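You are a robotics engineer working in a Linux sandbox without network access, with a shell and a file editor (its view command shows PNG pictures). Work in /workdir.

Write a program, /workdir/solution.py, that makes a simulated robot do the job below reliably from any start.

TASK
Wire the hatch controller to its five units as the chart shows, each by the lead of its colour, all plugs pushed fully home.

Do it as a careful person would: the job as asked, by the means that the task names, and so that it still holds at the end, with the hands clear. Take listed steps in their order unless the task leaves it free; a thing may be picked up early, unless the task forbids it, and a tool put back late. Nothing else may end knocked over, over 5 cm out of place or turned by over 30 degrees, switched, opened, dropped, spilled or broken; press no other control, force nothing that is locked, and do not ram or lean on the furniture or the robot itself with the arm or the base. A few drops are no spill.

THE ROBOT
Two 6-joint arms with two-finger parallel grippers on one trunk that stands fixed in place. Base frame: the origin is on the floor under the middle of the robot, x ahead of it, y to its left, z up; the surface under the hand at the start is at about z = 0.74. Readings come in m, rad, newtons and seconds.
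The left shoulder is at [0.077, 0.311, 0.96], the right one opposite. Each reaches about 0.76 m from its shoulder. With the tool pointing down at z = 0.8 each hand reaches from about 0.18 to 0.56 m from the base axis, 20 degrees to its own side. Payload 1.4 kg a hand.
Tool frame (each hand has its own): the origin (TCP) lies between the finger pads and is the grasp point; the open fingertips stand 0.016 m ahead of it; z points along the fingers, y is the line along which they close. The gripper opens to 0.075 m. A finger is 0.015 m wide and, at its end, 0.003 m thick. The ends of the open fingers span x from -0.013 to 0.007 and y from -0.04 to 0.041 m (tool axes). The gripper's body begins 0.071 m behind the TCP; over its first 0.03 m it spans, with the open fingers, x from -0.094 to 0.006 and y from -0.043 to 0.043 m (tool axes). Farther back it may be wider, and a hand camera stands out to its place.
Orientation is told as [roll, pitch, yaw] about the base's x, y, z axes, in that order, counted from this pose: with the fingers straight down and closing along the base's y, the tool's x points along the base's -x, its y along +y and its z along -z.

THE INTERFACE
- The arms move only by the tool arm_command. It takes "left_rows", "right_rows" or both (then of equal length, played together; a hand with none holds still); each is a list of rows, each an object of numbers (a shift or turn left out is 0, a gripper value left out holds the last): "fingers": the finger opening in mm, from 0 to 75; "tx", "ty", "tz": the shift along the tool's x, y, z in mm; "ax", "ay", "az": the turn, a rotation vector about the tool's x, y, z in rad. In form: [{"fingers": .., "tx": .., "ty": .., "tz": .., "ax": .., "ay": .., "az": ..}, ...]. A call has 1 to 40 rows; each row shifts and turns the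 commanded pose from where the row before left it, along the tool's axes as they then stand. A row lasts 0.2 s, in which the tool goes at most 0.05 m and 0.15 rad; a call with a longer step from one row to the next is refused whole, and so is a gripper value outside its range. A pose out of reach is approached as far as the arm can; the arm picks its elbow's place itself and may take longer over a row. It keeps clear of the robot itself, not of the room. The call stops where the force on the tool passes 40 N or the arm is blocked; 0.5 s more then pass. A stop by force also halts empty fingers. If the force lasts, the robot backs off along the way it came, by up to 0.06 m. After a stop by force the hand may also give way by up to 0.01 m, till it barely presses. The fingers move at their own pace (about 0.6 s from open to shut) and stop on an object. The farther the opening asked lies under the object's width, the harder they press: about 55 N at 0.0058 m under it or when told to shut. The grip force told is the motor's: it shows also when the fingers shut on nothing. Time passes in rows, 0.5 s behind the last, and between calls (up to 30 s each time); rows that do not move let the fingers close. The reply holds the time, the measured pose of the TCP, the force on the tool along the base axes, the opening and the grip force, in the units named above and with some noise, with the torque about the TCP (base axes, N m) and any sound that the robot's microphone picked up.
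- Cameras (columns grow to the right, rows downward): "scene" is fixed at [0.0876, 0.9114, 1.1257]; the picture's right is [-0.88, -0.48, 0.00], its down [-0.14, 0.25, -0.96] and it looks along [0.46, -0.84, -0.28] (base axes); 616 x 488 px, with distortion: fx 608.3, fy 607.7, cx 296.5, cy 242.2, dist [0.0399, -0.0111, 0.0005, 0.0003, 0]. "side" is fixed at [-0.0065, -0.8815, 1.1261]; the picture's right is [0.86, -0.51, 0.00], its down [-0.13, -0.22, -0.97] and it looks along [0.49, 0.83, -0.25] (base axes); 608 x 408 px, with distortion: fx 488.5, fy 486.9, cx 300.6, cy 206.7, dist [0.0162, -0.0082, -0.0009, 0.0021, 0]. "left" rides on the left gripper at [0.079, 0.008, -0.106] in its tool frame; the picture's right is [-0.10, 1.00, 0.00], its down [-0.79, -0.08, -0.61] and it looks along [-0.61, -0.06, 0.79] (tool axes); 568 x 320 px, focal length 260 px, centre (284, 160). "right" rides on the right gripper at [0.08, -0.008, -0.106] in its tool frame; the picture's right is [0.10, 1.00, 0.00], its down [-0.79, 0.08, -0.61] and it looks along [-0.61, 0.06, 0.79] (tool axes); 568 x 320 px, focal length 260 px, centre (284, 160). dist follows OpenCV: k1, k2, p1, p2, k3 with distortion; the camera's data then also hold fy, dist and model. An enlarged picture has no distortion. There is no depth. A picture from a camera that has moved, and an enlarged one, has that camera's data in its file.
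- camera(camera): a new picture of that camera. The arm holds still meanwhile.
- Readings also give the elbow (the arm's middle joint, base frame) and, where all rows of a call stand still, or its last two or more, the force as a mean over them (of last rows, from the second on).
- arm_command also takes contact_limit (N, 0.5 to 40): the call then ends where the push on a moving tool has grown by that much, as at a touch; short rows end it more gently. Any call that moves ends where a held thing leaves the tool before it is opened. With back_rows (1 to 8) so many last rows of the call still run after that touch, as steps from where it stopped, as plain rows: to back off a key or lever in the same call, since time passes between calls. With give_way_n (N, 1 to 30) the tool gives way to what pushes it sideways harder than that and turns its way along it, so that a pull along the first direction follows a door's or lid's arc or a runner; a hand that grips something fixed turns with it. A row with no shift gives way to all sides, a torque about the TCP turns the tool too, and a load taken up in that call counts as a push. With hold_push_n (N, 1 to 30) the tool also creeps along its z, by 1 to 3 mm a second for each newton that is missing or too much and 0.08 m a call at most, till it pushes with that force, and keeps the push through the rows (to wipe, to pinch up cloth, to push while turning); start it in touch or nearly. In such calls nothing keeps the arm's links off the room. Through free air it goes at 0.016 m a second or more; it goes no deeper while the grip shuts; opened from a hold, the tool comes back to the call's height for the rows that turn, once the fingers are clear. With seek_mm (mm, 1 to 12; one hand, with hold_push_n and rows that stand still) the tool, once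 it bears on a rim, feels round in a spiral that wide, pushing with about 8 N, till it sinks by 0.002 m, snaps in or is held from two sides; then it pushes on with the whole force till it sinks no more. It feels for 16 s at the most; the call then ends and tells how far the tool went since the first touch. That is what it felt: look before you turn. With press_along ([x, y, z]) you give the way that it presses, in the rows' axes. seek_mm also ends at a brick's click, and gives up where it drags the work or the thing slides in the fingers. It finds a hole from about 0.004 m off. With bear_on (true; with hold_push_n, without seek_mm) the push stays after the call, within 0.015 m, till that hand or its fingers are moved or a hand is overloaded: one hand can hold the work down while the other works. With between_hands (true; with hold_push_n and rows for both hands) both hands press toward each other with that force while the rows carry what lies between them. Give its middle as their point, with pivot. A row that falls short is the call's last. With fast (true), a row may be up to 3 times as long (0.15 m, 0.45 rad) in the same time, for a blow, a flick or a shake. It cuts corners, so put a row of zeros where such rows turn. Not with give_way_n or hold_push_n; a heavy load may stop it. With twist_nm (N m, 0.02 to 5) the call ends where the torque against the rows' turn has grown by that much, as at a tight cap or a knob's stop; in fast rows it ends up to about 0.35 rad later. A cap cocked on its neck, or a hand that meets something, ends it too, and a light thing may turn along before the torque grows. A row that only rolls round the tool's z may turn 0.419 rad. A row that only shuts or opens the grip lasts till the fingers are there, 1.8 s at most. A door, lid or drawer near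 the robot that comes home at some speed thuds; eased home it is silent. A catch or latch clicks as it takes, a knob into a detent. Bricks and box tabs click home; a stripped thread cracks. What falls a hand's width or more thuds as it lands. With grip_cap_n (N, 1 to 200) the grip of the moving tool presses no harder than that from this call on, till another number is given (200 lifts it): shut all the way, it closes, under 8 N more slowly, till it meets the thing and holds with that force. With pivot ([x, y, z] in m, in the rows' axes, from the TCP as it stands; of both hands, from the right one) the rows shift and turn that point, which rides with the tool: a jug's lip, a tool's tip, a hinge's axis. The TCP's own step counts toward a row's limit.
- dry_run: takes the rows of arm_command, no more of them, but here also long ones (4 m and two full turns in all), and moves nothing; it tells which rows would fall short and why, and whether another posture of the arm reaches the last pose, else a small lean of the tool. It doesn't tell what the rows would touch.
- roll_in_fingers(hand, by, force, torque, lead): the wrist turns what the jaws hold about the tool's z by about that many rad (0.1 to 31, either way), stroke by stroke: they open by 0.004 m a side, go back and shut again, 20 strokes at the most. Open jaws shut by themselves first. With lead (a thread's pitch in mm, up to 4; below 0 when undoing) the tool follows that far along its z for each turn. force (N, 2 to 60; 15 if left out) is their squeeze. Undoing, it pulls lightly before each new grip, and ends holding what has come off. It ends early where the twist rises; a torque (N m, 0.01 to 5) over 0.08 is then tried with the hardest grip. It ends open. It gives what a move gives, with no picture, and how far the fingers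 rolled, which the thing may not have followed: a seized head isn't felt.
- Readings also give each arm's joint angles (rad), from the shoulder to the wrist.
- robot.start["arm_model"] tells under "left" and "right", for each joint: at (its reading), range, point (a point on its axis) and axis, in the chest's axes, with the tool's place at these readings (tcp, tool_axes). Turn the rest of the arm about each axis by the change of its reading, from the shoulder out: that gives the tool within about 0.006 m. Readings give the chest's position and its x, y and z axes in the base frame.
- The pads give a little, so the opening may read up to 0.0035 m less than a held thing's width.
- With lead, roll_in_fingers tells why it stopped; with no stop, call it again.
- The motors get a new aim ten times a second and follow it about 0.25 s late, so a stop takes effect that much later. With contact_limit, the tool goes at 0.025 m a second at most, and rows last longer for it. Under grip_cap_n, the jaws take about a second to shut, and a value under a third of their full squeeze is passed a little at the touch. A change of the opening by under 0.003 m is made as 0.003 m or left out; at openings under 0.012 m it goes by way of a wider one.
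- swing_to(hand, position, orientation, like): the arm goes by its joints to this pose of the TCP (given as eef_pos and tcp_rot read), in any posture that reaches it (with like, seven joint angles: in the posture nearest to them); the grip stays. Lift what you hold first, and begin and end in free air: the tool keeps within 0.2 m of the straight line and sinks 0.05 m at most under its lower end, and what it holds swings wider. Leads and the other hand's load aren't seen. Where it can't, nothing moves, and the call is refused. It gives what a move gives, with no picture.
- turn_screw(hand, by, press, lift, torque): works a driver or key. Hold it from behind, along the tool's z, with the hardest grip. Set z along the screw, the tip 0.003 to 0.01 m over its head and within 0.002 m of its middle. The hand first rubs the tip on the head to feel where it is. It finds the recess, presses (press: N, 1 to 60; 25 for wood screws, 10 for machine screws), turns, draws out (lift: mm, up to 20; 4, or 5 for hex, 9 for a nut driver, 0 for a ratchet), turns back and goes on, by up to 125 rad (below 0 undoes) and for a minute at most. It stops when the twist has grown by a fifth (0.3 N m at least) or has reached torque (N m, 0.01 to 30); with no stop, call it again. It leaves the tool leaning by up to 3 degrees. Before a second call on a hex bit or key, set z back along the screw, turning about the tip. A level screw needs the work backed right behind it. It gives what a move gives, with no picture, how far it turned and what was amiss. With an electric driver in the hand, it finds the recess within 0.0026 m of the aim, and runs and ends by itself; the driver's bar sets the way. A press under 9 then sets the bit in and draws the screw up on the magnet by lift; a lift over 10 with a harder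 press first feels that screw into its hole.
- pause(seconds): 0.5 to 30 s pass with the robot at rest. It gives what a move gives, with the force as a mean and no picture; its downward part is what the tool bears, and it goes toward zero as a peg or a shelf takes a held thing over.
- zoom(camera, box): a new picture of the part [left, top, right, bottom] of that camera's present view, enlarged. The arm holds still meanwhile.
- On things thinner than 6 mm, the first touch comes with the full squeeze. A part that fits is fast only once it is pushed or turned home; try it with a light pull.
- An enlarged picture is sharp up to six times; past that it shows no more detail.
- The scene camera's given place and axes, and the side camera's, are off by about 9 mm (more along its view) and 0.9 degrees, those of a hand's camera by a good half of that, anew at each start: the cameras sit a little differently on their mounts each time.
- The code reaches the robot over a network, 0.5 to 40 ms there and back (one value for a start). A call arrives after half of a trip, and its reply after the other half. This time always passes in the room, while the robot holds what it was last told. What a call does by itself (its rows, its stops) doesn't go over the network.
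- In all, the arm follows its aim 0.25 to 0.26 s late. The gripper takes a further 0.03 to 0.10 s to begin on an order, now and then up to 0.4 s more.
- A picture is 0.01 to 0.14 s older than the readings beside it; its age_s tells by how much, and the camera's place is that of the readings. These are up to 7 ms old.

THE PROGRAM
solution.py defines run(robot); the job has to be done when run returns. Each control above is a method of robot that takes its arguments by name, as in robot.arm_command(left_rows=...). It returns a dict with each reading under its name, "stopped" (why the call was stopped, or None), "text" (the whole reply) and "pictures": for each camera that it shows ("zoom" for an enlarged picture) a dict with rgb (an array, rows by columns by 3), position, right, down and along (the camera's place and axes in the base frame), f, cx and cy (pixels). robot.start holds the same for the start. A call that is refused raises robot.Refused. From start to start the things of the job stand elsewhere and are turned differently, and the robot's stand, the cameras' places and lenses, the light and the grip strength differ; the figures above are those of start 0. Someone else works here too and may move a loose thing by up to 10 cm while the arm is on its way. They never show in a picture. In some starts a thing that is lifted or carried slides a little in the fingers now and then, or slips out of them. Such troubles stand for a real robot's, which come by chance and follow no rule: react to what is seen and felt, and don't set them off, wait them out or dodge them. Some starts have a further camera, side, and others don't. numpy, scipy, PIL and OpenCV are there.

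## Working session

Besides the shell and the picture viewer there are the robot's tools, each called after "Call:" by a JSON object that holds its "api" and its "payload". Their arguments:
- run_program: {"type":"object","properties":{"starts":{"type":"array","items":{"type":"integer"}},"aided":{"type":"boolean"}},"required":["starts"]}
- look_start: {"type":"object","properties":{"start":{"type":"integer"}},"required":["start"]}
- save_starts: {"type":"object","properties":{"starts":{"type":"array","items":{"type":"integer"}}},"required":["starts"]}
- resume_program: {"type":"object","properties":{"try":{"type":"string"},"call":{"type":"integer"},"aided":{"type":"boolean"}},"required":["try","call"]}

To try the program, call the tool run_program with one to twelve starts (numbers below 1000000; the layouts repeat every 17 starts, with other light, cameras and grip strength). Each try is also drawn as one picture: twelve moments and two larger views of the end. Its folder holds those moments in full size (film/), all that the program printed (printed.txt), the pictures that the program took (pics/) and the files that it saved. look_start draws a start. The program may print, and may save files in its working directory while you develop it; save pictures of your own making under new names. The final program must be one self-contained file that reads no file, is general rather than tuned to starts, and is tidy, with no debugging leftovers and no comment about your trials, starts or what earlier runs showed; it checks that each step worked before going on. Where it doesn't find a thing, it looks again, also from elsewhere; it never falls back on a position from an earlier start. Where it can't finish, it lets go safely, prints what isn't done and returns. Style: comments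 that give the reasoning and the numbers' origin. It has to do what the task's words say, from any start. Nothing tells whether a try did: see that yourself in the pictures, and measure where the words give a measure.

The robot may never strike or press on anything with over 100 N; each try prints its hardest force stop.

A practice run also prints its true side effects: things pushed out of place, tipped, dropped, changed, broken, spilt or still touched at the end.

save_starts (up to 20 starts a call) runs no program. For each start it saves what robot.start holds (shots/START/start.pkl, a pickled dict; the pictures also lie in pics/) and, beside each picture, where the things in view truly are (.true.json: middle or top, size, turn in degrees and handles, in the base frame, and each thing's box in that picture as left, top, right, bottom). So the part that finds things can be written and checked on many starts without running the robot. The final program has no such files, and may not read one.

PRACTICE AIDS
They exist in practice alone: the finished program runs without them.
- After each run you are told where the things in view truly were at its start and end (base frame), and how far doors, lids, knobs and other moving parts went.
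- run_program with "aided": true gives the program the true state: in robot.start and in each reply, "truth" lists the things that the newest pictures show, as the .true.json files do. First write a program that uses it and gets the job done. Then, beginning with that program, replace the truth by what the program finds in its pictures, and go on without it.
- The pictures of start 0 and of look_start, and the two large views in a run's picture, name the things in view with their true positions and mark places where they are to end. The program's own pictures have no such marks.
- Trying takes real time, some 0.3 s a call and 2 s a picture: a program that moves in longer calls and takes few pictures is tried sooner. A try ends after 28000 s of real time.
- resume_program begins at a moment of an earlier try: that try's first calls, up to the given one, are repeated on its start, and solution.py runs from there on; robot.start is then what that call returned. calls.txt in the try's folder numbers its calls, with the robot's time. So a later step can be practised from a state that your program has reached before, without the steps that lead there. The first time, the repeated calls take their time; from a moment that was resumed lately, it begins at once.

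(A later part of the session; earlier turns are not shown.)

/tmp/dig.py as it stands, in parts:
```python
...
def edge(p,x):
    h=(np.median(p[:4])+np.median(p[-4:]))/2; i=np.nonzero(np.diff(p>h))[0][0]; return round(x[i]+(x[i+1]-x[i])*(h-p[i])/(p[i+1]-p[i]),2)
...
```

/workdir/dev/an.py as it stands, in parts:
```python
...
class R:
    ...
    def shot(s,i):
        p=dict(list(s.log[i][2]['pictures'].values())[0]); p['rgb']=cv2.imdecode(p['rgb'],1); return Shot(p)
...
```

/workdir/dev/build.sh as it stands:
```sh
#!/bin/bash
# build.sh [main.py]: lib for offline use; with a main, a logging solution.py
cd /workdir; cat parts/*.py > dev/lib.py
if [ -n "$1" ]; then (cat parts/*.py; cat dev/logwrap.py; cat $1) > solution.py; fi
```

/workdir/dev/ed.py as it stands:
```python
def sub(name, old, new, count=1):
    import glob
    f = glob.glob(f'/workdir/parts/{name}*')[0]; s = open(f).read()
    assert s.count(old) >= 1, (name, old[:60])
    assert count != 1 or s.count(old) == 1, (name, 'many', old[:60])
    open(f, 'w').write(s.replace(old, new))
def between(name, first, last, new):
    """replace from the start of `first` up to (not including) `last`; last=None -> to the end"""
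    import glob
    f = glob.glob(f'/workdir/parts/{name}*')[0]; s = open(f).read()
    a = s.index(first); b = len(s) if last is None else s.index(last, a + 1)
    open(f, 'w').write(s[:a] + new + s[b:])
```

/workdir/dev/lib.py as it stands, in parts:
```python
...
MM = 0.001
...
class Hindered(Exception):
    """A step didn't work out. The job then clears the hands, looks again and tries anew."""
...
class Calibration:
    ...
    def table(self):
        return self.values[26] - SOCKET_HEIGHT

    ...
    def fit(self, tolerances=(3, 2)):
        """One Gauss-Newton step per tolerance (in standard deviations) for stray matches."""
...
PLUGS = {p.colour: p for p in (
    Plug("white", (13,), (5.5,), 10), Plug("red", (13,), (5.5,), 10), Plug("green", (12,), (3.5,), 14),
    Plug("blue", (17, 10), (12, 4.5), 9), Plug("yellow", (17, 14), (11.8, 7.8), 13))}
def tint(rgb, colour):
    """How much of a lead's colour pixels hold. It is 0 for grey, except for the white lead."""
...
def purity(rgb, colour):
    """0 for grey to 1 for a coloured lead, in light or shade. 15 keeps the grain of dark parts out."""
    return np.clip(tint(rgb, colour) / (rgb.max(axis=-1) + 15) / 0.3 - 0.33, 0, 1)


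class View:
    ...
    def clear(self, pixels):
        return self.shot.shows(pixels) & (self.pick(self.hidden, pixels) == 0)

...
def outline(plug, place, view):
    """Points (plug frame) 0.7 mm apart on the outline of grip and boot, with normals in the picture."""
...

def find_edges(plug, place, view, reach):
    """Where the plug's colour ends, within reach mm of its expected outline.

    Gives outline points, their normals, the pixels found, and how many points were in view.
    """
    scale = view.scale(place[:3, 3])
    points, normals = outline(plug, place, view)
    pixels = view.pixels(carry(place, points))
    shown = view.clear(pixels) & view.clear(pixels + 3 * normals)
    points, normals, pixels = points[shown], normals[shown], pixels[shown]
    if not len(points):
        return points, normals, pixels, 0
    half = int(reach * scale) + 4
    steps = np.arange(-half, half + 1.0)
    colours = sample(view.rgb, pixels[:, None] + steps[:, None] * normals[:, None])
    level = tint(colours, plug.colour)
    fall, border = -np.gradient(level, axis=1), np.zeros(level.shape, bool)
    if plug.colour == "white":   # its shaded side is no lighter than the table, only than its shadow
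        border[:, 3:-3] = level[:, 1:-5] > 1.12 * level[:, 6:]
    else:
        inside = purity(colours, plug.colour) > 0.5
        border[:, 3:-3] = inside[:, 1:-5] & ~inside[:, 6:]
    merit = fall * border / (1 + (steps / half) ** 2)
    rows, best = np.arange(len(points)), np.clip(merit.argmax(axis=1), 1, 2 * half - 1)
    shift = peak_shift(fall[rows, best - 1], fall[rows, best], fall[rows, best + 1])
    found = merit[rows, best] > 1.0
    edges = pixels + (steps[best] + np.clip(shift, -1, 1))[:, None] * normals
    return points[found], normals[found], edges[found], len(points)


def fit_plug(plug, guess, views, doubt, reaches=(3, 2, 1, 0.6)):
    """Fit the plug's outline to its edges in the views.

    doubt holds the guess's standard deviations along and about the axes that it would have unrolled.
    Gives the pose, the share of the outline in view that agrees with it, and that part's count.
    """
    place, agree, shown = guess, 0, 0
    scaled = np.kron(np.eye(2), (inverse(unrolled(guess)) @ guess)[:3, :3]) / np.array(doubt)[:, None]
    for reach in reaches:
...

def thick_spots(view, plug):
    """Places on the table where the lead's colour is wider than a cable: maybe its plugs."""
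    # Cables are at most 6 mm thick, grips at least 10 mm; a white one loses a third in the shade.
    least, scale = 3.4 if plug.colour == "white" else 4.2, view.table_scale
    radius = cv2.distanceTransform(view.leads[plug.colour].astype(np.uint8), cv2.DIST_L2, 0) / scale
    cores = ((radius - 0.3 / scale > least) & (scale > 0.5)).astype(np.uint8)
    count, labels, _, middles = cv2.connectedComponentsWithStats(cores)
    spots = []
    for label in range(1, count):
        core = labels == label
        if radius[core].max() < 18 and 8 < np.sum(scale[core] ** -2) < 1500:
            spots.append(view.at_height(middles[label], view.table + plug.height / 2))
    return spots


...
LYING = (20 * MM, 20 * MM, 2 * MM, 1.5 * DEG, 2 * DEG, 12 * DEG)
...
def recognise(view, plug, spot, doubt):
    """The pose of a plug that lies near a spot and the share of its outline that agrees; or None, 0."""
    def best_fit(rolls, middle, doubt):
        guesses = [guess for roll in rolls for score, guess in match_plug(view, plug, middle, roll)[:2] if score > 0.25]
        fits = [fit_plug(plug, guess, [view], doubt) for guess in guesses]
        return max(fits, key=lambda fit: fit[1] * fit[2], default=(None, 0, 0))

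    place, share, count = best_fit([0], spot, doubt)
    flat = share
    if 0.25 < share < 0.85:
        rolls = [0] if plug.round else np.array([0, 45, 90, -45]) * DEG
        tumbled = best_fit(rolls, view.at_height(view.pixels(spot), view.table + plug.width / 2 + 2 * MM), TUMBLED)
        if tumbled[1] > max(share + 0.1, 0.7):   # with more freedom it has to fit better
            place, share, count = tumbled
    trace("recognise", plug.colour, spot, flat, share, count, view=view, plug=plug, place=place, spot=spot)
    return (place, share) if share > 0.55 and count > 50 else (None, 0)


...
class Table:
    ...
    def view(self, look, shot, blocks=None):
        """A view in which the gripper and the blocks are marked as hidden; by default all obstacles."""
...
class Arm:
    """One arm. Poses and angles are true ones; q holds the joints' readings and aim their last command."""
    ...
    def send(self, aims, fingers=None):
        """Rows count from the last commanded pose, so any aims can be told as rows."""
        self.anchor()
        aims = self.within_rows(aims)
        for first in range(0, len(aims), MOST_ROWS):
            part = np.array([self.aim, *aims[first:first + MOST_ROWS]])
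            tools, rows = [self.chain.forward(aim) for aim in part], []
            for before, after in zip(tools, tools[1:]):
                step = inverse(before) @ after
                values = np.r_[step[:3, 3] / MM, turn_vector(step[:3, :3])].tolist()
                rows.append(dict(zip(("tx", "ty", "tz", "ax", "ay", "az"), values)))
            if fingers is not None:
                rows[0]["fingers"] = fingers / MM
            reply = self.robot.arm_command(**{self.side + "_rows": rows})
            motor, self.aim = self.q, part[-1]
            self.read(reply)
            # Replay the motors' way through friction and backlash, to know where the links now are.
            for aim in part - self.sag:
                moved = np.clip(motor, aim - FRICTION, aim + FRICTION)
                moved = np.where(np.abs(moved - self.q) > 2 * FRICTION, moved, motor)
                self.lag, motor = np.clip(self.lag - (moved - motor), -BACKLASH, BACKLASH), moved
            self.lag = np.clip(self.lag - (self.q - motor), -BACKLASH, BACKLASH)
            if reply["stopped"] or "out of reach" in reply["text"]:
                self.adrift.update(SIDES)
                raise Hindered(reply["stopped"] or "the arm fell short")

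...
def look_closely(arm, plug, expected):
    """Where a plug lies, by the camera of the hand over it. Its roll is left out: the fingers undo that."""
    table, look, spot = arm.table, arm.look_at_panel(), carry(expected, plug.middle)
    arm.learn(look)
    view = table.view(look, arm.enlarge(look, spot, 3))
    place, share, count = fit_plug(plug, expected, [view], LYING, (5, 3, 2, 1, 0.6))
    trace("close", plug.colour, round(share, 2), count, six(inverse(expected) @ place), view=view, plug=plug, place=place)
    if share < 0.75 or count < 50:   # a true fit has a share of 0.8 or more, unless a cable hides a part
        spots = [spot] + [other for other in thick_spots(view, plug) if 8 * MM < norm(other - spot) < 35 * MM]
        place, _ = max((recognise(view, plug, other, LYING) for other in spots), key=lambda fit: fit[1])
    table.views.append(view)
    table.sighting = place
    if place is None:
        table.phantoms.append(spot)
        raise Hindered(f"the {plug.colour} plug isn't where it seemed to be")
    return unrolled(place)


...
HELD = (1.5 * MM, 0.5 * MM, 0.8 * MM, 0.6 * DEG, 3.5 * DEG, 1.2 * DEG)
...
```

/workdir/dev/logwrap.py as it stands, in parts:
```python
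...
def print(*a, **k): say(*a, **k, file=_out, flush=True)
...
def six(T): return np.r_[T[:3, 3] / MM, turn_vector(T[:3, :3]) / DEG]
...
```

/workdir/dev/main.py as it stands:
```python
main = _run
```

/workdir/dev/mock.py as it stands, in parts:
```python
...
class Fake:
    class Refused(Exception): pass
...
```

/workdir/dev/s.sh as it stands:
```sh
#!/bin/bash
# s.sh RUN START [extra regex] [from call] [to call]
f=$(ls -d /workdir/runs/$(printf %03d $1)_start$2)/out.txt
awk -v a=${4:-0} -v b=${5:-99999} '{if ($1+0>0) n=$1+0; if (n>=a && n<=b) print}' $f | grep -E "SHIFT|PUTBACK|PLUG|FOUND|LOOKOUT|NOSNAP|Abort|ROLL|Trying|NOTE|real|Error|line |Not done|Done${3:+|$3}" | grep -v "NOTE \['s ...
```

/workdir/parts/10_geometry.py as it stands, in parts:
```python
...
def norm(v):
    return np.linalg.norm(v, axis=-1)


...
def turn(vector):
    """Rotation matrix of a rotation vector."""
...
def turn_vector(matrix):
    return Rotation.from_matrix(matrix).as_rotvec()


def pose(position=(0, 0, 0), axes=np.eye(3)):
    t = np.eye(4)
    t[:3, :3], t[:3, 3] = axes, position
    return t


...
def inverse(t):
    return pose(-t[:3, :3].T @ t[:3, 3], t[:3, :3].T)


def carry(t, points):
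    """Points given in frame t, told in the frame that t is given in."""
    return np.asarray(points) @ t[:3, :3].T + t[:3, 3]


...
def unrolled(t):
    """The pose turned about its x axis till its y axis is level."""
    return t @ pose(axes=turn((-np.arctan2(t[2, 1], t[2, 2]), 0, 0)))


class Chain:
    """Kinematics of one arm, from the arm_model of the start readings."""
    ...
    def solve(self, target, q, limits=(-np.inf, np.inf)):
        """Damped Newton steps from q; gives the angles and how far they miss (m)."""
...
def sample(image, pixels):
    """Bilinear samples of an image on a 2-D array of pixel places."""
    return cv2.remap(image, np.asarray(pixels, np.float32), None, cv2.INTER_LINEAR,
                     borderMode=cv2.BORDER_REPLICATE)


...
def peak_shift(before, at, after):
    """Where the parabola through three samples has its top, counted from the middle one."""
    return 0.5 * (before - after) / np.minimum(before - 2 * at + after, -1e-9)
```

View /workdir/view/a.png

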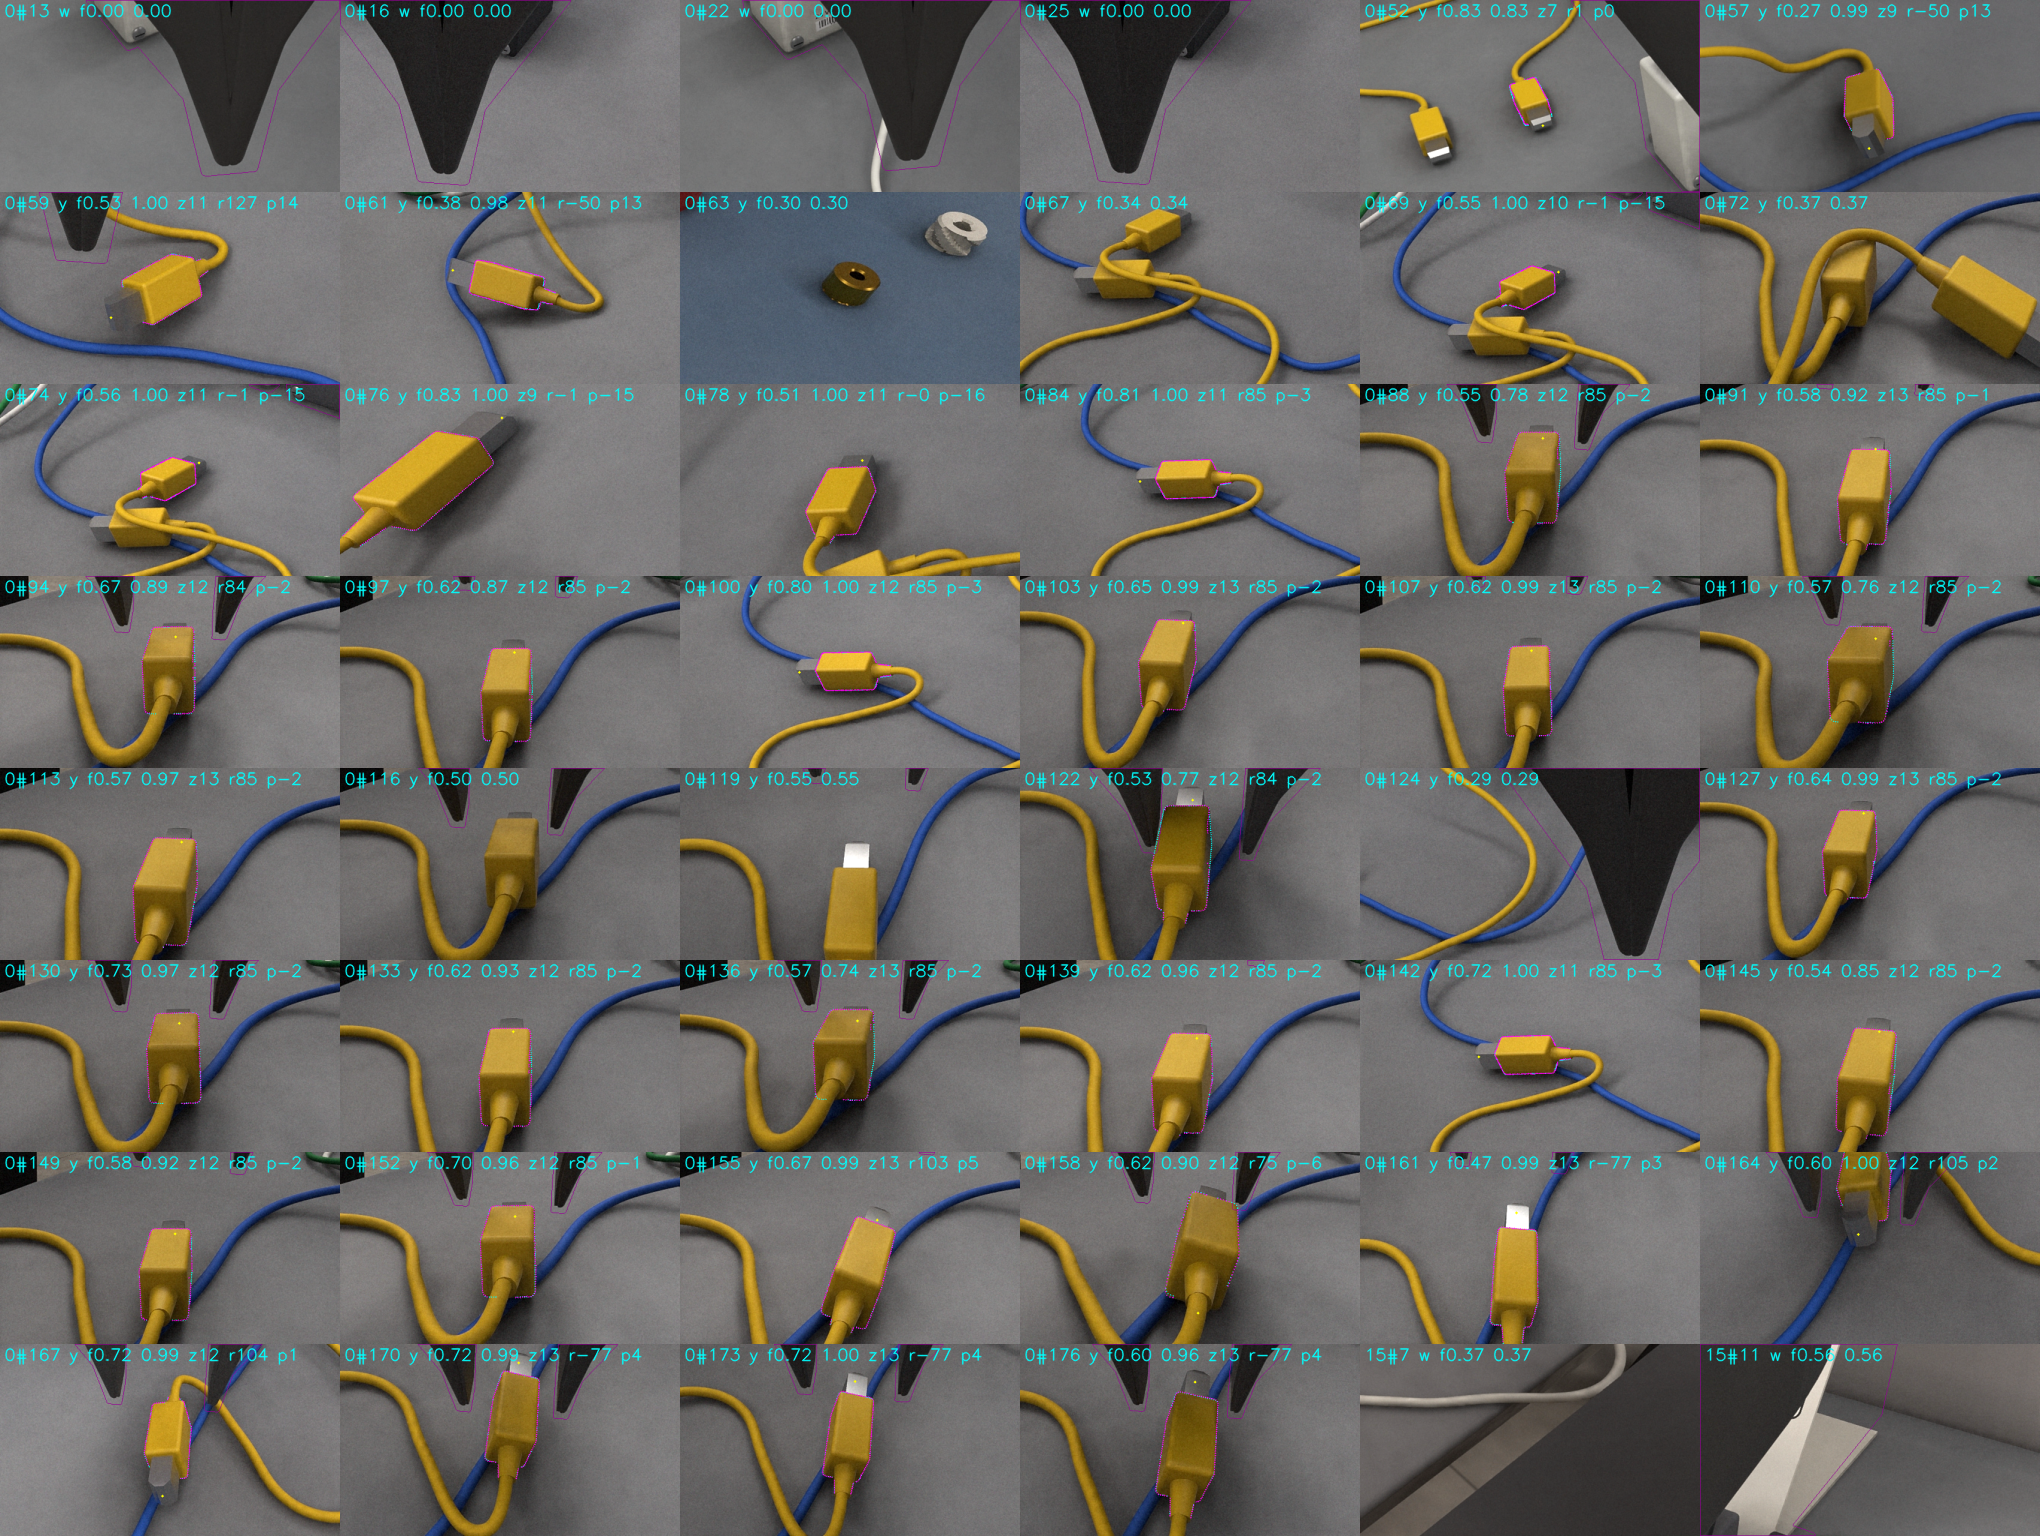

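```bash
cd /workdir; dev/py <<'EOF'
from ed import *
sub('40','max(share + 0.1, 0.7)','max(share + 0.1, 0.7 if plug.colour == "white" else 0.6)')
between('60','    if share < 0.75 or count < 50:','    table.views.append(view)','''    if share < 0.85 or count < 50:
        spots = [spot] + [other for other in thick_spots(view, plug) if 8 * MM < norm(other - spot) < 35 * MM]
        fits = [(place, share)] * (share > 0.55 and count > 50) + [recognise(view, plug, other, LYING) for other in spots]
        place, _ = max(fits, key=lambda fit: fit[1])
''')
between('40','def find_edges','def fit_plug','''def colour_ends(profiles, colour):
    """Along rows of pixels that run outward: how steeply the lead's colour falls, and where it truly ends."""
    level = tint(profiles, colour)
    border = np.zeros(level.shape, bool)
    if colour == "white":   # its shaded side is no lighter than the table, only than its shadow
        border[:, 3:-3] = level[:, 1:-5] > 1.12 * level[:, 6:]
    else:
        inside = purity(profiles, colour) > 0.5
        border[:, 3:-3] = inside[:, 1:-5] & ~inside[:, 6:]
    return -np.gradient(level, axis=1), border


def any_contrast(profiles, colour):
    """As colour_ends, for a held plug, which the gripper's shade makes almost black in part."""
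    change = 50 * norm(np.gradient(np.log(profiles + 15), axis=1))
    border = np.zeros(change.shape, bool)
    border[:, 3:-3] = (colour == "white") | (purity(profiles[:, 6:], colour) < 0.5)
    return change, border


def find_edges(plug, place, view, reach, edge_test=colour_ends):
    """The plug's edges within reach mm of its expected outline.

    Gives outline points, their normals, the pixels found, and how many points were in view.
    """
    scale = view.scale(place[:3, 3])
    points, normals = outline(plug, place, view)
    pixels = view.pixels(carry(place, points))
    shown = view.clear(pixels) & view.clear(pixels + 3 * normals)
    points, normals, pixels = points[shown], normals[shown], pixels[shown]
    if not len(points):
        return points, normals, pixels, 0
    half = int(reach * scale) + 4
    steps = np.arange(-half, half + 1.0)
    fall, border = edge_test(sample(view.rgb, pixels[:, None] + steps[:, None] * normals[:, None]), plug.colour)
    merit = fall * border / (1 + (steps / half) ** 2)
    rows, best = np.arange(len(points)), np.clip(merit.argmax(axis=1), 1, 2 * half - 1)
    shift = peak_shift(fall[rows, best - 1], fall[rows, best], fall[rows, best + 1])
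    found = merit[rows, best] > 1.0
    edges = pixels + (steps[best] + np.clip(shift, -1, 1))[:, None] * normals
    return points[found], normals[found], edges[found], len(points)


''')
between('40','def fit_plug','def thick_spots','''def fit_plug(plug, guess, view, doubt, reaches=(3, 2, 1, 0.6), edge_test=colour_ends):
    """Fit the plug's outline to its edges in a view.

    doubt holds the guess's standard deviations along and about the axes that it would have unrolled.
    Gives the pose, the share of the outline in view that agrees with it, and that part's count.
    """
    place, agree, shown = guess, 0, 0
    scaled = np.kron(np.eye(2), (inverse(unrolled(guess)) @ guess)[:3, :3]) / np.array(doubt)[:, None]
    prior = scaled.T @ scaled
    for reach in reaches:
        points, normals, found, shown = find_edges(plug, place, view, reach, edge_test)
        for _ in range(3):
            scale, relative, off = view.scale(place[:3, 3]), inverse(view.camera) @ place, inverse(guess) @ place
            seen = carry(relative, points)
            miss = np.sum((view.shot.pixels(seen) - found) * normals, axis=1)
            by_seen = np.c_[normals, -np.sum(normals * seen[:, :2], axis=1) / seen[:, 2]]
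            by_point = by_seen * view.shot.f / seen[:, 2:] @ relative[:3, :3]
            jac = np.c_[by_point, np.cross(points, by_point)]
            sigma = np.hypot(0.6, 0.12 * scale)
            weight = sigma ** -2 / (1 + (miss / max(sigma, 0.25 * reach * scale)) ** 2) ** 2
            slope = prior @ np.r_[off[:3, 3], turn_vector(off[:3, :3])] + jac.T @ (miss * weight)
            step = -np.linalg.solve(prior + jac.T @ (jac * weight[:, None]), slope)
            place, agree = place @ pose(step[:3], turn(step[3:])), int(np.sum(np.abs(miss) < 2 * sigma))
    return place, agree / max(shown, 1), agree


''')
EOF
sed -i 's/, \[view\], /, view, /' parts/*.py; dev/build.sh; dev/py <<'EOF'
rng=np.random.default_rng(0); ims=[]
for st in (0,1,11,15):
    r=R(13,st)
    for k,e in enumerate(r.extra):
        if e['kind']!='held': continue
        v=r.view(k); plug=PLUGS[e['plug']]; G=e['tool']@e['held']
        A=fit_plug(plug,G,v,HELD); B=fit_plug(plug,G,v,HELD,edge_test=any_contrast)
        tip=lambda T:carry(inverse(G)@T,(plug.nose,0,0))/MM
        print(st,k,plug.colour,tip(A[0]),'%.2f'%A[1],tip(B[0]),'%.2f'%B[1],six(inverse(G)@B[0])[4].round(1))
EOF
```

```text
0 8 blue [9.84 0.11 0.98] 0.78 [ 9.74 -0.11  1.6 ] 0.76 -1.3
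0 9 blue [8.85 0.32 0.05] 0.78 [ 8.82 -0.36 -0.01] 0.84 0.1
0 10 blue [ 9.13 -0.02 -0.25] 0.76 [ 8.68 -0.44 -0.21] 0.82 0.7
0 20 white [9.14 0.43 0.36] 0.71 [9.52 0.44 0.44] 0.80 -0.9
0 29 white [9.09 0.29 0.48] 0.70 [9.14 0.25 0.51] 0.88 -0.8
0 39 green [13.1   0.27  0.21] 0.65 [12.76  0.54  0.21] 0.92 0.1
0 44 green [12.12  0.12 -0.18] 0.62 [12.65  0.15 -0.38] 0.84 0.3
0 49 blue [7.43 0.17 0.38] 0.79 [ 6.98 -0.53  0.48] 0.81 -0.2
0 82 yellow [12.09 -0.51  1.41] 0.80 [11.16  0.17  1.64] 0.76 -2.1
1 8 blue [ 7.88 -0.27  0.52] 0.80 [ 7.94 -0.02  0.48] 0.88 -0.6
1 21 white [ 9.27 -0.61  0.1 ] 0.55 [ 8.81 -0.45  0.25] 0.69 0.0
11 4 blue [9.75 0.11 0.24] 0.78 [10.18  0.47  0.07] 0.78 -0.5
11 14 white [ 9.41 -0.01 -0.04] 0.50 [ 9.51 -0.4  -0.11] 0.83 -0.1
11 22 white [ 9.4  -0.12 -0.21] 0.75 [ 9.31 -0.16 -0.18] 0.73 -0.2
15 4 blue [9.11 0.41 0.96] 0.79 [9.65 0.22 0.84] 0.84 -0.8
15 14 white [ 9.12 -0.41  0.62] 0.37 [9.92 0.11 0.64] 0.75 -1.3
15 22 white [10.25  0.36  0.7 ] 0.50 [ 9.28  0.51 -1.36] 0.69 3.2
15 32 green [12.86 -0.07  0.19] 0.66 [11.95 -0.16  0.43] 0.85 0.3
15 37 green [12.51 -0.31  0.14] 0.52 [12.9  -0.35 -0.12] 0.96 0.9
15 42 blue [8.21 0.36 0.37] 0.79 [8.47 0.3  0.55] 0.86 -1.3
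15 64 yellow [11.41  0.37  0.1 ] 0.85 [11.99  0.18  0.13] 0.87 -0.1
```

```bash
cd /workdir; dev/py <<'EOF'
from ed import *
sub('50','''            reply = self.robot.arm_command(**{self.side + "_rows": rows})
''','''            try:
                reply = self.robot.arm_command(**{self.side + "_rows": rows})
            except self.robot.Refused as refusal:
                raise Hindered(f"the robot refuses a move: {refusal}") from refusal
''')
EOF
dev/build.sh dev/main.py
```

```text
(no output)
```

Call:
{"api": "run_program", "payload": {"starts": [18,21,28,32], "aided": true}}

```text
start 18: the program ran to its end; ended at 696 s after 937 calls; force stops 0; side effects: none; picture: runs/014_start18/film.png
truly, at the start (base frame, m): red lead middle [0.698, -0.294, 0.743]; red plug middle [0.588, -0.293, 0.746], turned 105.0 degrees; red plug middle [0.604, -0.351, 0.746], turned 105.0 degrees; green lead middle [0.218, -0.071, 0.74]; green plug middle [0.326, -0.049, 0.746], turned -94.0 degrees; green plug middle [0.323, -0.108, 0.746], turned -94.0 degrees; white lead middle [0.307, 0.417, 0.743]; white plug middle [0.414, 0.44, 0.746], turned -94.0 degrees; white plug middle [0.41, 0.38, 0.746], turned -94.0 degrees; yellow lead middle [0.742, 0.451, 0.743]; yellow plug middle [0.637, 0.457, 0.747], turned 96.0 degrees; yellow plug middle [0.643, 0.397, 0.747], turned 96.0 degrees; blue lead middle [0.282, 0.171, 0.742]; blue plug middle [0.388, 0.195, 0.745], turned -94.0 degrees; blue plug middle [0.385, 0.135, 0.745], turned -94.0 degrees
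truly, at the end (base frame, m): red lead middle [0.332, 0.21, 0.756]; red plug middle [0.44, 0.176, 0.778], turned -90.0 degrees; red plug middle [0.44, 0.25, 0.778], turned -90.0 degrees; green lead middle [0.333, 0.21, 0.755]; green plug middle [0.442, 0.322, 0.778], turned -89.0 degrees; green plug middle [0.442, 0.138, 0.778], turned -90.0 degrees; white lead middle [0.341, 0.229, 0.753]; white plug middle [0.439, 0.399, 0.778], turned -86.0 degrees; white plug middle [0.44, 0.1, 0.778], turned -90.0 degrees; yellow lead middle [0.331, -0.018, 0.756]; yellow plug middle [0.441, -0.08, 0.778], turned -90.0 degrees; yellow plug middle [0.441, 0.024, 0.778], turned -90.0 degrees; blue lead middle [0.346, -0.033, 0.755]; blue plug middle [0.439, 0.062, 0.778], turned -90.0 degrees; blue plug middle [0.439, -0.195, 0.778], turned -90.0 degrees

start 21: the program ran to its end; ended at 585 s after 767 calls; force stops 1, the hardest at 40 N; side effects: none; picture: runs/014_start21/film.png
truly, at the start (base frame, m): red lead middle [0.658, -0.345, 0.743]; red plug middle [0.553, -0.375, 0.746], turned 122.0 degrees; red plug middle [0.585, -0.425, 0.746], turned 122.0 degrees; green lead middle [0.246, -0.225, 0.735]; green plug middle [0.351, -0.194, 0.746], turned -89.0 degrees; green plug middle [0.352, -0.252, 0.746], turned -89.0 degrees; white lead middle [0.227, 0.273, 0.731]; white plug middle [0.334, 0.257, 0.746], turned -114.0 degrees; white plug middle [0.31, 0.204, 0.747], turned -113.0 degrees; yellow lead middle [0.726, 0.426, 0.743]; yellow plug middle [0.623, 0.385, 0.747], turned 127.0 degrees; yellow plug middle [0.659, 0.338, 0.747], turned 127.0 degrees; blue lead middle [0.315, -0.002, 0.742]; blue plug middle [0.423, -0.02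, 0.745], turned -115.0 degrees; blue plug middle [0.397, -0.074, 0.745], turned -115.0 degrees; wiring chart middle [0.709, 0.049, 0.873], turned -93.0 degrees
truly, at the end (base frame, m): red lead middle [0.385, 0.116, 0.757]; red plug middle [0.49, 0.076, 0.778], turned -90.0 degrees; red plug middle [0.49, 0.15, 0.778], turned -90.0 degrees; green lead middle [0.379, 0.102, 0.757]; green plug middle [0.492, 0.222, 0.778], turned -89.0 degrees; green plug middle [0.492, 0.038, 0.778], turned -90.0 degrees; white lead middle [0.389, 0.148, 0.753]; white plug middle [0.49, 0.3, 0.777], turned -89.0 degrees; white plug middle [0.49, 0.0, 0.778], turned -90.0 degrees; yellow lead middle [0.381, -0.117, 0.754]; yellow plug middle [0.491, -0.18, 0.778], turned -90.0 degrees; yellow plug middle [0.491, -0.076, 0.778], turned -90.0 degrees; blue lead middle [0.387, -0.168, 0.752]; blue plug middle [0.489, -0.038, 0.778], turned -90.0 degrees; blue plug middle [0.489, -0.295, 0.778], turned -90.0 degrees

start 28: the program ran to its end; ended at 600 s after 957 calls; force stops 0; side effects: none; picture: runs/014_start28/film.png
truly, at the start (base frame, m): red lead middle [0.559, -0.415, 0.743]; red plug middle [0.451, -0.402, 0.746], turned 99.0 degrees; red plug middle [0.46, -0.461, 0.746], turned 99.0 degrees; green lead middle [0.15, -0.187, 0.714]; green plug middle [0.249, -0.147, 0.747], turned -86.0 degrees; green plug middle [0.254, -0.208, 0.746], turned -86.0 degrees; white lead middle [0.301, 0.16, 0.743]; white plug middle [0.409, 0.189, 0.746], turned -90.0 degrees; white plug middle [0.405, 0.126, 0.746], turned -93.0 degrees; yellow lead middle [0.719, 0.285, 0.743]; yellow plug middle [0.63, 0.351, 0.747], turned 69.0 degrees; yellow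 plug middle [0.608, 0.295, 0.747], turned 69.0 degrees; blue lead middle [0.296, -0.033, 0.742]; blue plug middle [0.403, -0.018, 0.745], turned -97.0 degrees; blue plug middle [0.392, -0.076, 0.745], turned -99.0 degrees
truly, at the end (base frame, m): red lead middle [0.559, -0.415, 0.743]; red plug middle [0.451, -0.402, 0.746], turned 99.0 degrees; red plug middle [0.46, -0.461, 0.746], turned 99.0 degrees; green lead middle [0.235, 0.212, 0.701]; green plug middle [0.442, 0.222, 0.778], turned -89.0 degrees; green plug middle [0.174, 0.197, 0.502], turned 174.0 degrees; white lead middle [0.339, 0.153, 0.753]; white plug middle [0.44, 0.3, 0.778], turned -90.0 degrees; white plug middle [0.44, 0.0, 0.778], turned -90.0 degrees; yellow lead middle [0.719, 0.285, 0.743]; yellow plug middle [0.63, 0.351, 0.747], turned 69.0 degrees; yellow plug middle [0.608, 0.295, 0.747], turned 69.0 degrees; blue lead middle [0.314, -0.043, 0.748]; blue plug middle [0.44, -0.038, 0.778], turned -90.0 degrees; blue plug middle [0.392, -0.076, 0.745], turned -98.0 degrees
EXC

start 32: the program ran to its end; ended at 556 s after 748 calls; force stops 0; side effects: none; picture: runs/014_start32/film.png
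truly, at the start (base frame, m): red lead middle [0.542, -0.585, 0.743]; red plug middle [0.46, -0.513, 0.746], turned 65.0 degrees; red plug middle [0.434, -0.567, 0.746], turned 65.0 degrees; green lead middle [0.269, -0.417, 0.742]; green plug middle [0.336, -0.328, 0.746], turned -53.0 degrees; green plug middle [0.372, -0.376, 0.746], turned -53.0 degrees; white lead middle [0.253, 0.165, 0.743]; white plug middle [0.358, 0.135, 0.746], turned -122.0 degrees; white plug middle [0.327, 0.084, 0.746], turned -122.0 degrees; yellow lead middle [0.689, 0.24, 0.743]; yellow plug middle [0.599, 0.304, 0.747], turned 70.0 degrees; yellow plug middle [0.578, 0.248, 0.747], turned 70.0 degrees; blue lead middle [0.267, -0.136, 0.742]; blue plug middle [0.375, -0.13, 0.745], turned -103.0 degrees; blue plug middle [0.362, -0.189, 0.745], turned -103.0 degrees; wiring chart middle [0.662, -0.133, 0.873], turned -92.0 degrees
truly, at the end (base frame, m): red lead middle [0.333, 0.018, 0.759]; red plug middle [0.44, -0.024, 0.778], turned -90.0 degrees; red plug middle [0.44, 0.05, 0.778], turned -90.0 degrees; green lead middle [0.355, -0.033, 0.76]; green plug middle [0.442, 0.122, 0.778], turned -89.0 degrees; green plug middle [0.442, -0.062, 0.778], turned -90.0 degrees; white lead middle [0.342, 0.027, 0.754]; white plug middle [0.439, 0.199, 0.777], turned -88.0 degrees; white plug middle [0.44, -0.1, 0.778], turned -90.0 degrees; yellow lead middle [0.333, -0.189, 0.756]; yellow plug middle [0.441, -0.28, 0.778], turned -90.0 degrees; yellow plug middle [0.441, -0.176, 0.778], turned -90.0 degrees; blue lead middle [0.334, -0.273, 0.752]; blue plug middle [0.439, -0.138, 0.778], turned -90.0 degrees; blue plug middle [0.439, -0.395, 0.778], turned -90.0 degrees
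```

```bash
cd /workdir
cp -r parts dev/parts_014; dev/s.sh 14 28 "" 230 480| grep -v LOOKOUT; for s in 18; do dev/s.sh 14 $s | sed -e 's/ T\[.*//' | awk '/LOOKOUT/{n++; next} {if(n) print "  lookouts",n; n=0; print}'; done
```

```text
 241 144 FOUND green (d201 u206 2°)1.00 (d205 u144 0°)1.00 T[d202 u143 z7 4°] T[d196 u204 z6 4°] 
 241 144 SHIFT green left (d205 u144 0°) -> (d105 u-219 59°) 0.032 F-12 b14 skew12 
 355 226 FOUND green (d116 u-207 29°)0.99 
 355 226 PLUG SENSOR green left (d116 u-207 29°) 
 ! no loose green plug is to be seen.
 89 51 FOUND blue (d64 u-94 -4°)1.00 (d68 u-33 -4°)1.00
 89 51 SHIFT blue left (d68 u-33 -4°) -> (d90 u110 0°) 0.006 F10 b14 
 120 72 FOUND blue (d63 u-90 33°)1.00 (d89 u111 -16°)1.00
 120 72 PLUG port 4 blue left (d63 u-90 33°) 
 176 106 FOUND white (d43 u-279 -4°)0.98 (d39 u-339 -4°)0.99
 176 106 SHIFT white left (d43 u-279 -4°) -> (d90 u-234 0°) 0.012 F20 b14 
 215 138 FOUND white (d90 u-233 0°)0.99 (d59 u-344 20°)1.00
 215 138 PLUG LAMP white left (d59 u-344 20°) 
 271 169 FOUND white (d90 u-233 0°)0.98
 271 169 PLUG port 3 white left (d90 u-233 0°) 
 321 203 FOUND green (d128 u151 -3°)1.00 (d132 u210 -3°)0.99
 321 203 SHIFT green left (d128 u151 -3°) -> (d105 u-219 59°) 0.008 F10 b14 
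 352 226 FOUND green (d109 u-218 67°)0.92 (d134 u198 -86°)1.00
 352 226 PLUG SENSOR green left (d109 u-218 67°) 
 401 260 FOUND green (d139 u112 -96°)1.00
 401 260 PLUG port 2 green left (d139 u112 -96°) 
 450 295 FOUND blue (d112 u-46 -26°)0.95
 450 295 SHIFT blue left (d112 u-46 -26°) -> (d105 u290 -40°) 0.013 F28 b14 
 481 319 FOUND blue (d108 u275 -76°)1.00
 481 319 SHIFT blue right (d108 u275 -76°) -> (d105 u290 -40°) 0.007 F10 b14 
 512 342 FOUND blue (d108 u284 -76°)1.00
 512 342 PLUG READER blue right (d108 u284 -76°) 
 562 377 FOUND yellow (d-182 u-356 -175°)0.96 (d-188 u-297 -175°)0.99
 562 377 SHIFT yellow left (d-182 u-356 -175°) -> (d75 u170 -130°) 0.158 B28 b14 skew12 
 594 418 FOUND yellow (d150 u-233 82°)1.00 (d72 u173 -104°)0.87
 594 418 SHIFT yellow left (d72 u173 -104°) -> (d75 u185 -59°) 0.017 F10 b14 
 625 442 FOUND yellow (d153 u-230 88°)0.97 (d77 u179 -74°)0.97
 625 442 PLUG SCREEN yellow left (d77 u179 -74°) 
 674 478 FOUND yellow (d164 u-214 105°)1.00
 674 478 SHIFT yellow left (d164 u-214 105°) -> (d90 u80 20°) 0.013 F10 b14 
 703 504 FOUND yellow (d90 u86 15°)1.00
 703 504 PLUG port 5 yellow left (d90 u86 15°) 
  lookouts 1
 761 544 FOUND red (d-145 u450 -165°)0.96 (d-135 u391 -165°)1.00 
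 761 544 SHIFT red right (d-145 u450 -165°) -> (d105 u-9 130°) 0.352 B20 b14 
 792 580 FOUND red (d101 u-16 82°)0.96 (d123 u365 -78°)1.00
 792 580 SHIFT red left (d101 u-16 82°) -> (d90 u-144 59°) 0.013 F10 b14 
 825 604 FOUND red (d88 u-133 76°)1.00 (d126 u280 -87°)1.00
 825 604 PLUG MOTOR red left (d88 u-133 76°) 
 874 639 FOUND red (d159 u213 -105°)0.98
 874 639 PLUG port 1 red left (d159 u213 -105°) 
Done: all ten plugs are seen to be home.
real 1623 cpu 52
```

View /workdir/runs/014_start18/film.png

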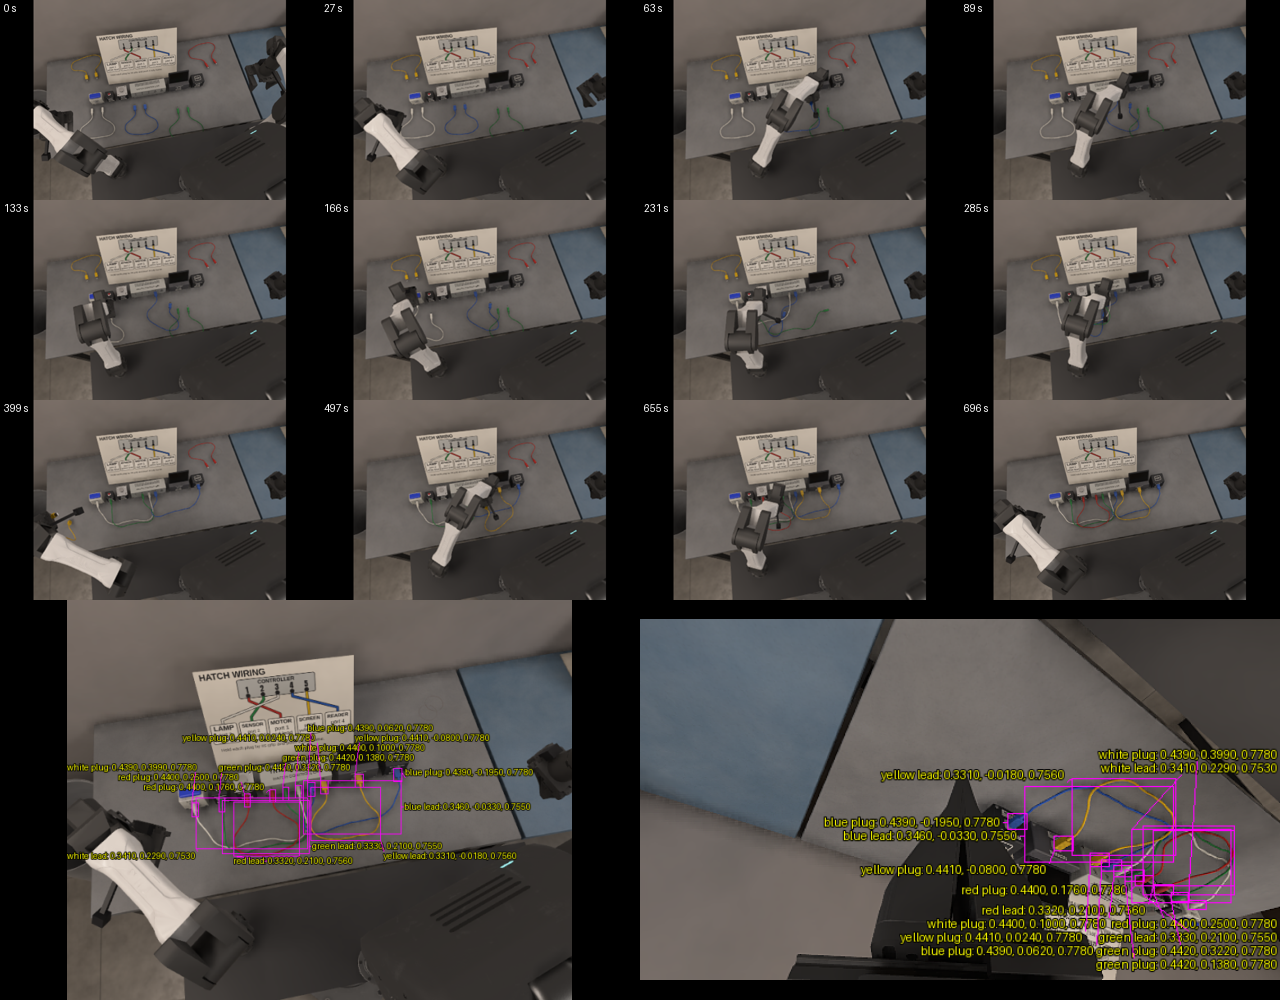

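```bash
cd /workdir; cat > dev/t.sh <<'EOF'
#!/bin/bash
# t.sh RUN START [regex] [from] [to]: terse log
/workdir/dev/s.sh "$@" | sed -e 's/ T\[.*//' | awk '/LOOKOUT/{n++; next} {if(n) print "  lookouts",n; n=0; print}'
EOF
chmod +x dev/t.sh; dev/t.sh 14 21 | grep -v FOUND; grep -h -B2 -A2 "NOTE.*force" runs/014_start21/out.txt | cut -c1-260; dev/t.sh 14 32 | grep -v FOUND; dev/py <<'EOF'
for st in (18,32):
    r=R(14,st); last=None; y={18:0.40,32:0.2}[st]
    for i,l in enumerate(r.log):
        for t in l[2].get('truth',[]):
            if t['name']=='white plug' and abs(t['centre'][1]-y)<0.004 and t['centre'][2]>0.77 and t['centre'][0]>0.43:
                c=(t['centre'],t['yaw'],t['tilt'])
                if c!=last: print(st,i,c)
                last=c
EOF
```

```text
 80 48 PLUG port 4 blue right (d79 u21 -24°) 
 135 82 PLUG LAMP white left (d169 u-256 -23°) 
 ! stopped in row 1 (left hand): the force on the tool passed its limit at 40 N (the readings are from after the stop).
 169 100 PLUG LAMP white left (d168 u-255 -22°) 
 224 134 PLUG port 3 white left (d183 u-197 -51°) 
 274 170 PLUG SENSOR green left (d153 u192 1°) 
 324 208 PLUG port 2 green left (d150 u94 -89°) 
 373 246 PLUG READER blue right (d105 u76 -23°) 
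 425 282 SHIFT yellow left (d-117 u-386 -143°) -> (d105 u65 -130°) 0.311 B28 b14 skew-24 
 456 320 SHIFT yellow right (d104 u69 -78°) -> (d105 u200 -59°) 0.01 F10 b14 
 487 343 PLUG SCREEN yellow right (d106 u192 -81°) 
 536 381 PLUG port 5 yellow right (d162 u-214 113°) 
 595 433 SHIFT red right (d-80 u425 -147°) -> (d120 u-54 119°) 0.207 B20 b14 
 628 473 SHIFT red left (d116 u-50 88°) -> (d90 u-159 59°) 0.014 B10 b14 
 659 495 PLUG MOTOR red left (d90 u-157 69°) 
 708 532 PLUG port 1 red left (d180 u151 -98°) 
Done: all ten plugs are seen to be home.
real 1303 cpu 42
 144    91    down [-5.72 -1.49 -0.76] 
 145    92    down [-5.6  -1.19 -0.97] 
 146    93 NOTE ['stopped in row 1 (left hand): the force on the tool passed its limit at 40 N (the readings are from after the stop); the commanded pose is now the measured one'] 
Trying anew: stopped in row 1 (left hand): the force on the tool passed its limit at 40 N (the readings are from after the stop); the commanded pose is now the measured one.
 157   100    recognise white [0.34 0.26 0.74] 0.97 0.97 112 #15
 91 54 PLUG port 4 blue right (d77 u29 -12°) 
 143 87 PLUG LAMP white left (d94 u-233 -30°) 
 195 118 PLUG port 3 white right (d126 u-182 -30°) 
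 246 153 SHIFT green right (d119 u228 38°) -> (d105 u-234 40°) 0.02 F20 b14 
 277 176 PLUG SENSOR green left (d104 u-233 56°) 
 326 210 PLUG port 2 green right (d108 u122 -81°) 
 375 245 PLUG READER blue right (d90 u87 -13°) 
  lookouts 3
 447 294 SHIFT yellow left (d-143 u-406 160°) -> (d90 u-24 -130°) 0.333 B20 b14 
 479 330 SHIFT yellow right (d99 u6 -77°) -> (d105 u185 -59°) 0.008 F10 b14 
 510 355 PLUG SCREEN yellow right (d105 u176 -84°) 
 559 392 PLUG port 5 yellow right (d114 u-237 94°) 
 609 430 SHIFT red right (d19 u467 155°) -> (d75 u-144 119°) 0.061 B10 b14 
 640 467 PLUG MOTOR red right (d71 u-145 88°) 
 689 504 PLUG port 1 red left (d175 u172 -96°) 
Done: all ten plugs are seen to be home.
real 1312 cpu 40
18 237 ([0.431, 0.4, 0.778], -90.0, 90)
18 241 ([0.434, 0.4, 0.778], -90.0, 91)
18 244 ([0.44, 0.4, 0.777], -90.0, 91)
18 245 ([0.44, 0.4, 0.778], -90.0, 91)
18 462 ([0.439, 0.398, 0.778], -85.0, 90)
18 573 ([0.439, 0.399, 0.778], -86.0, 90)
32 169 ([0.433, 0.2, 0.777], -89.0, 92)
32 172 ([0.439, 0.2, 0.777], -89.0, 93)
32 581 ([0.439, 0.2, 0.777], -89.0, 92)
32 585 ([0.439, 0.2, 0.777], -88.0, 92)
32 659 ([0.439, 0.199, 0.777], -88.0, 92)
```

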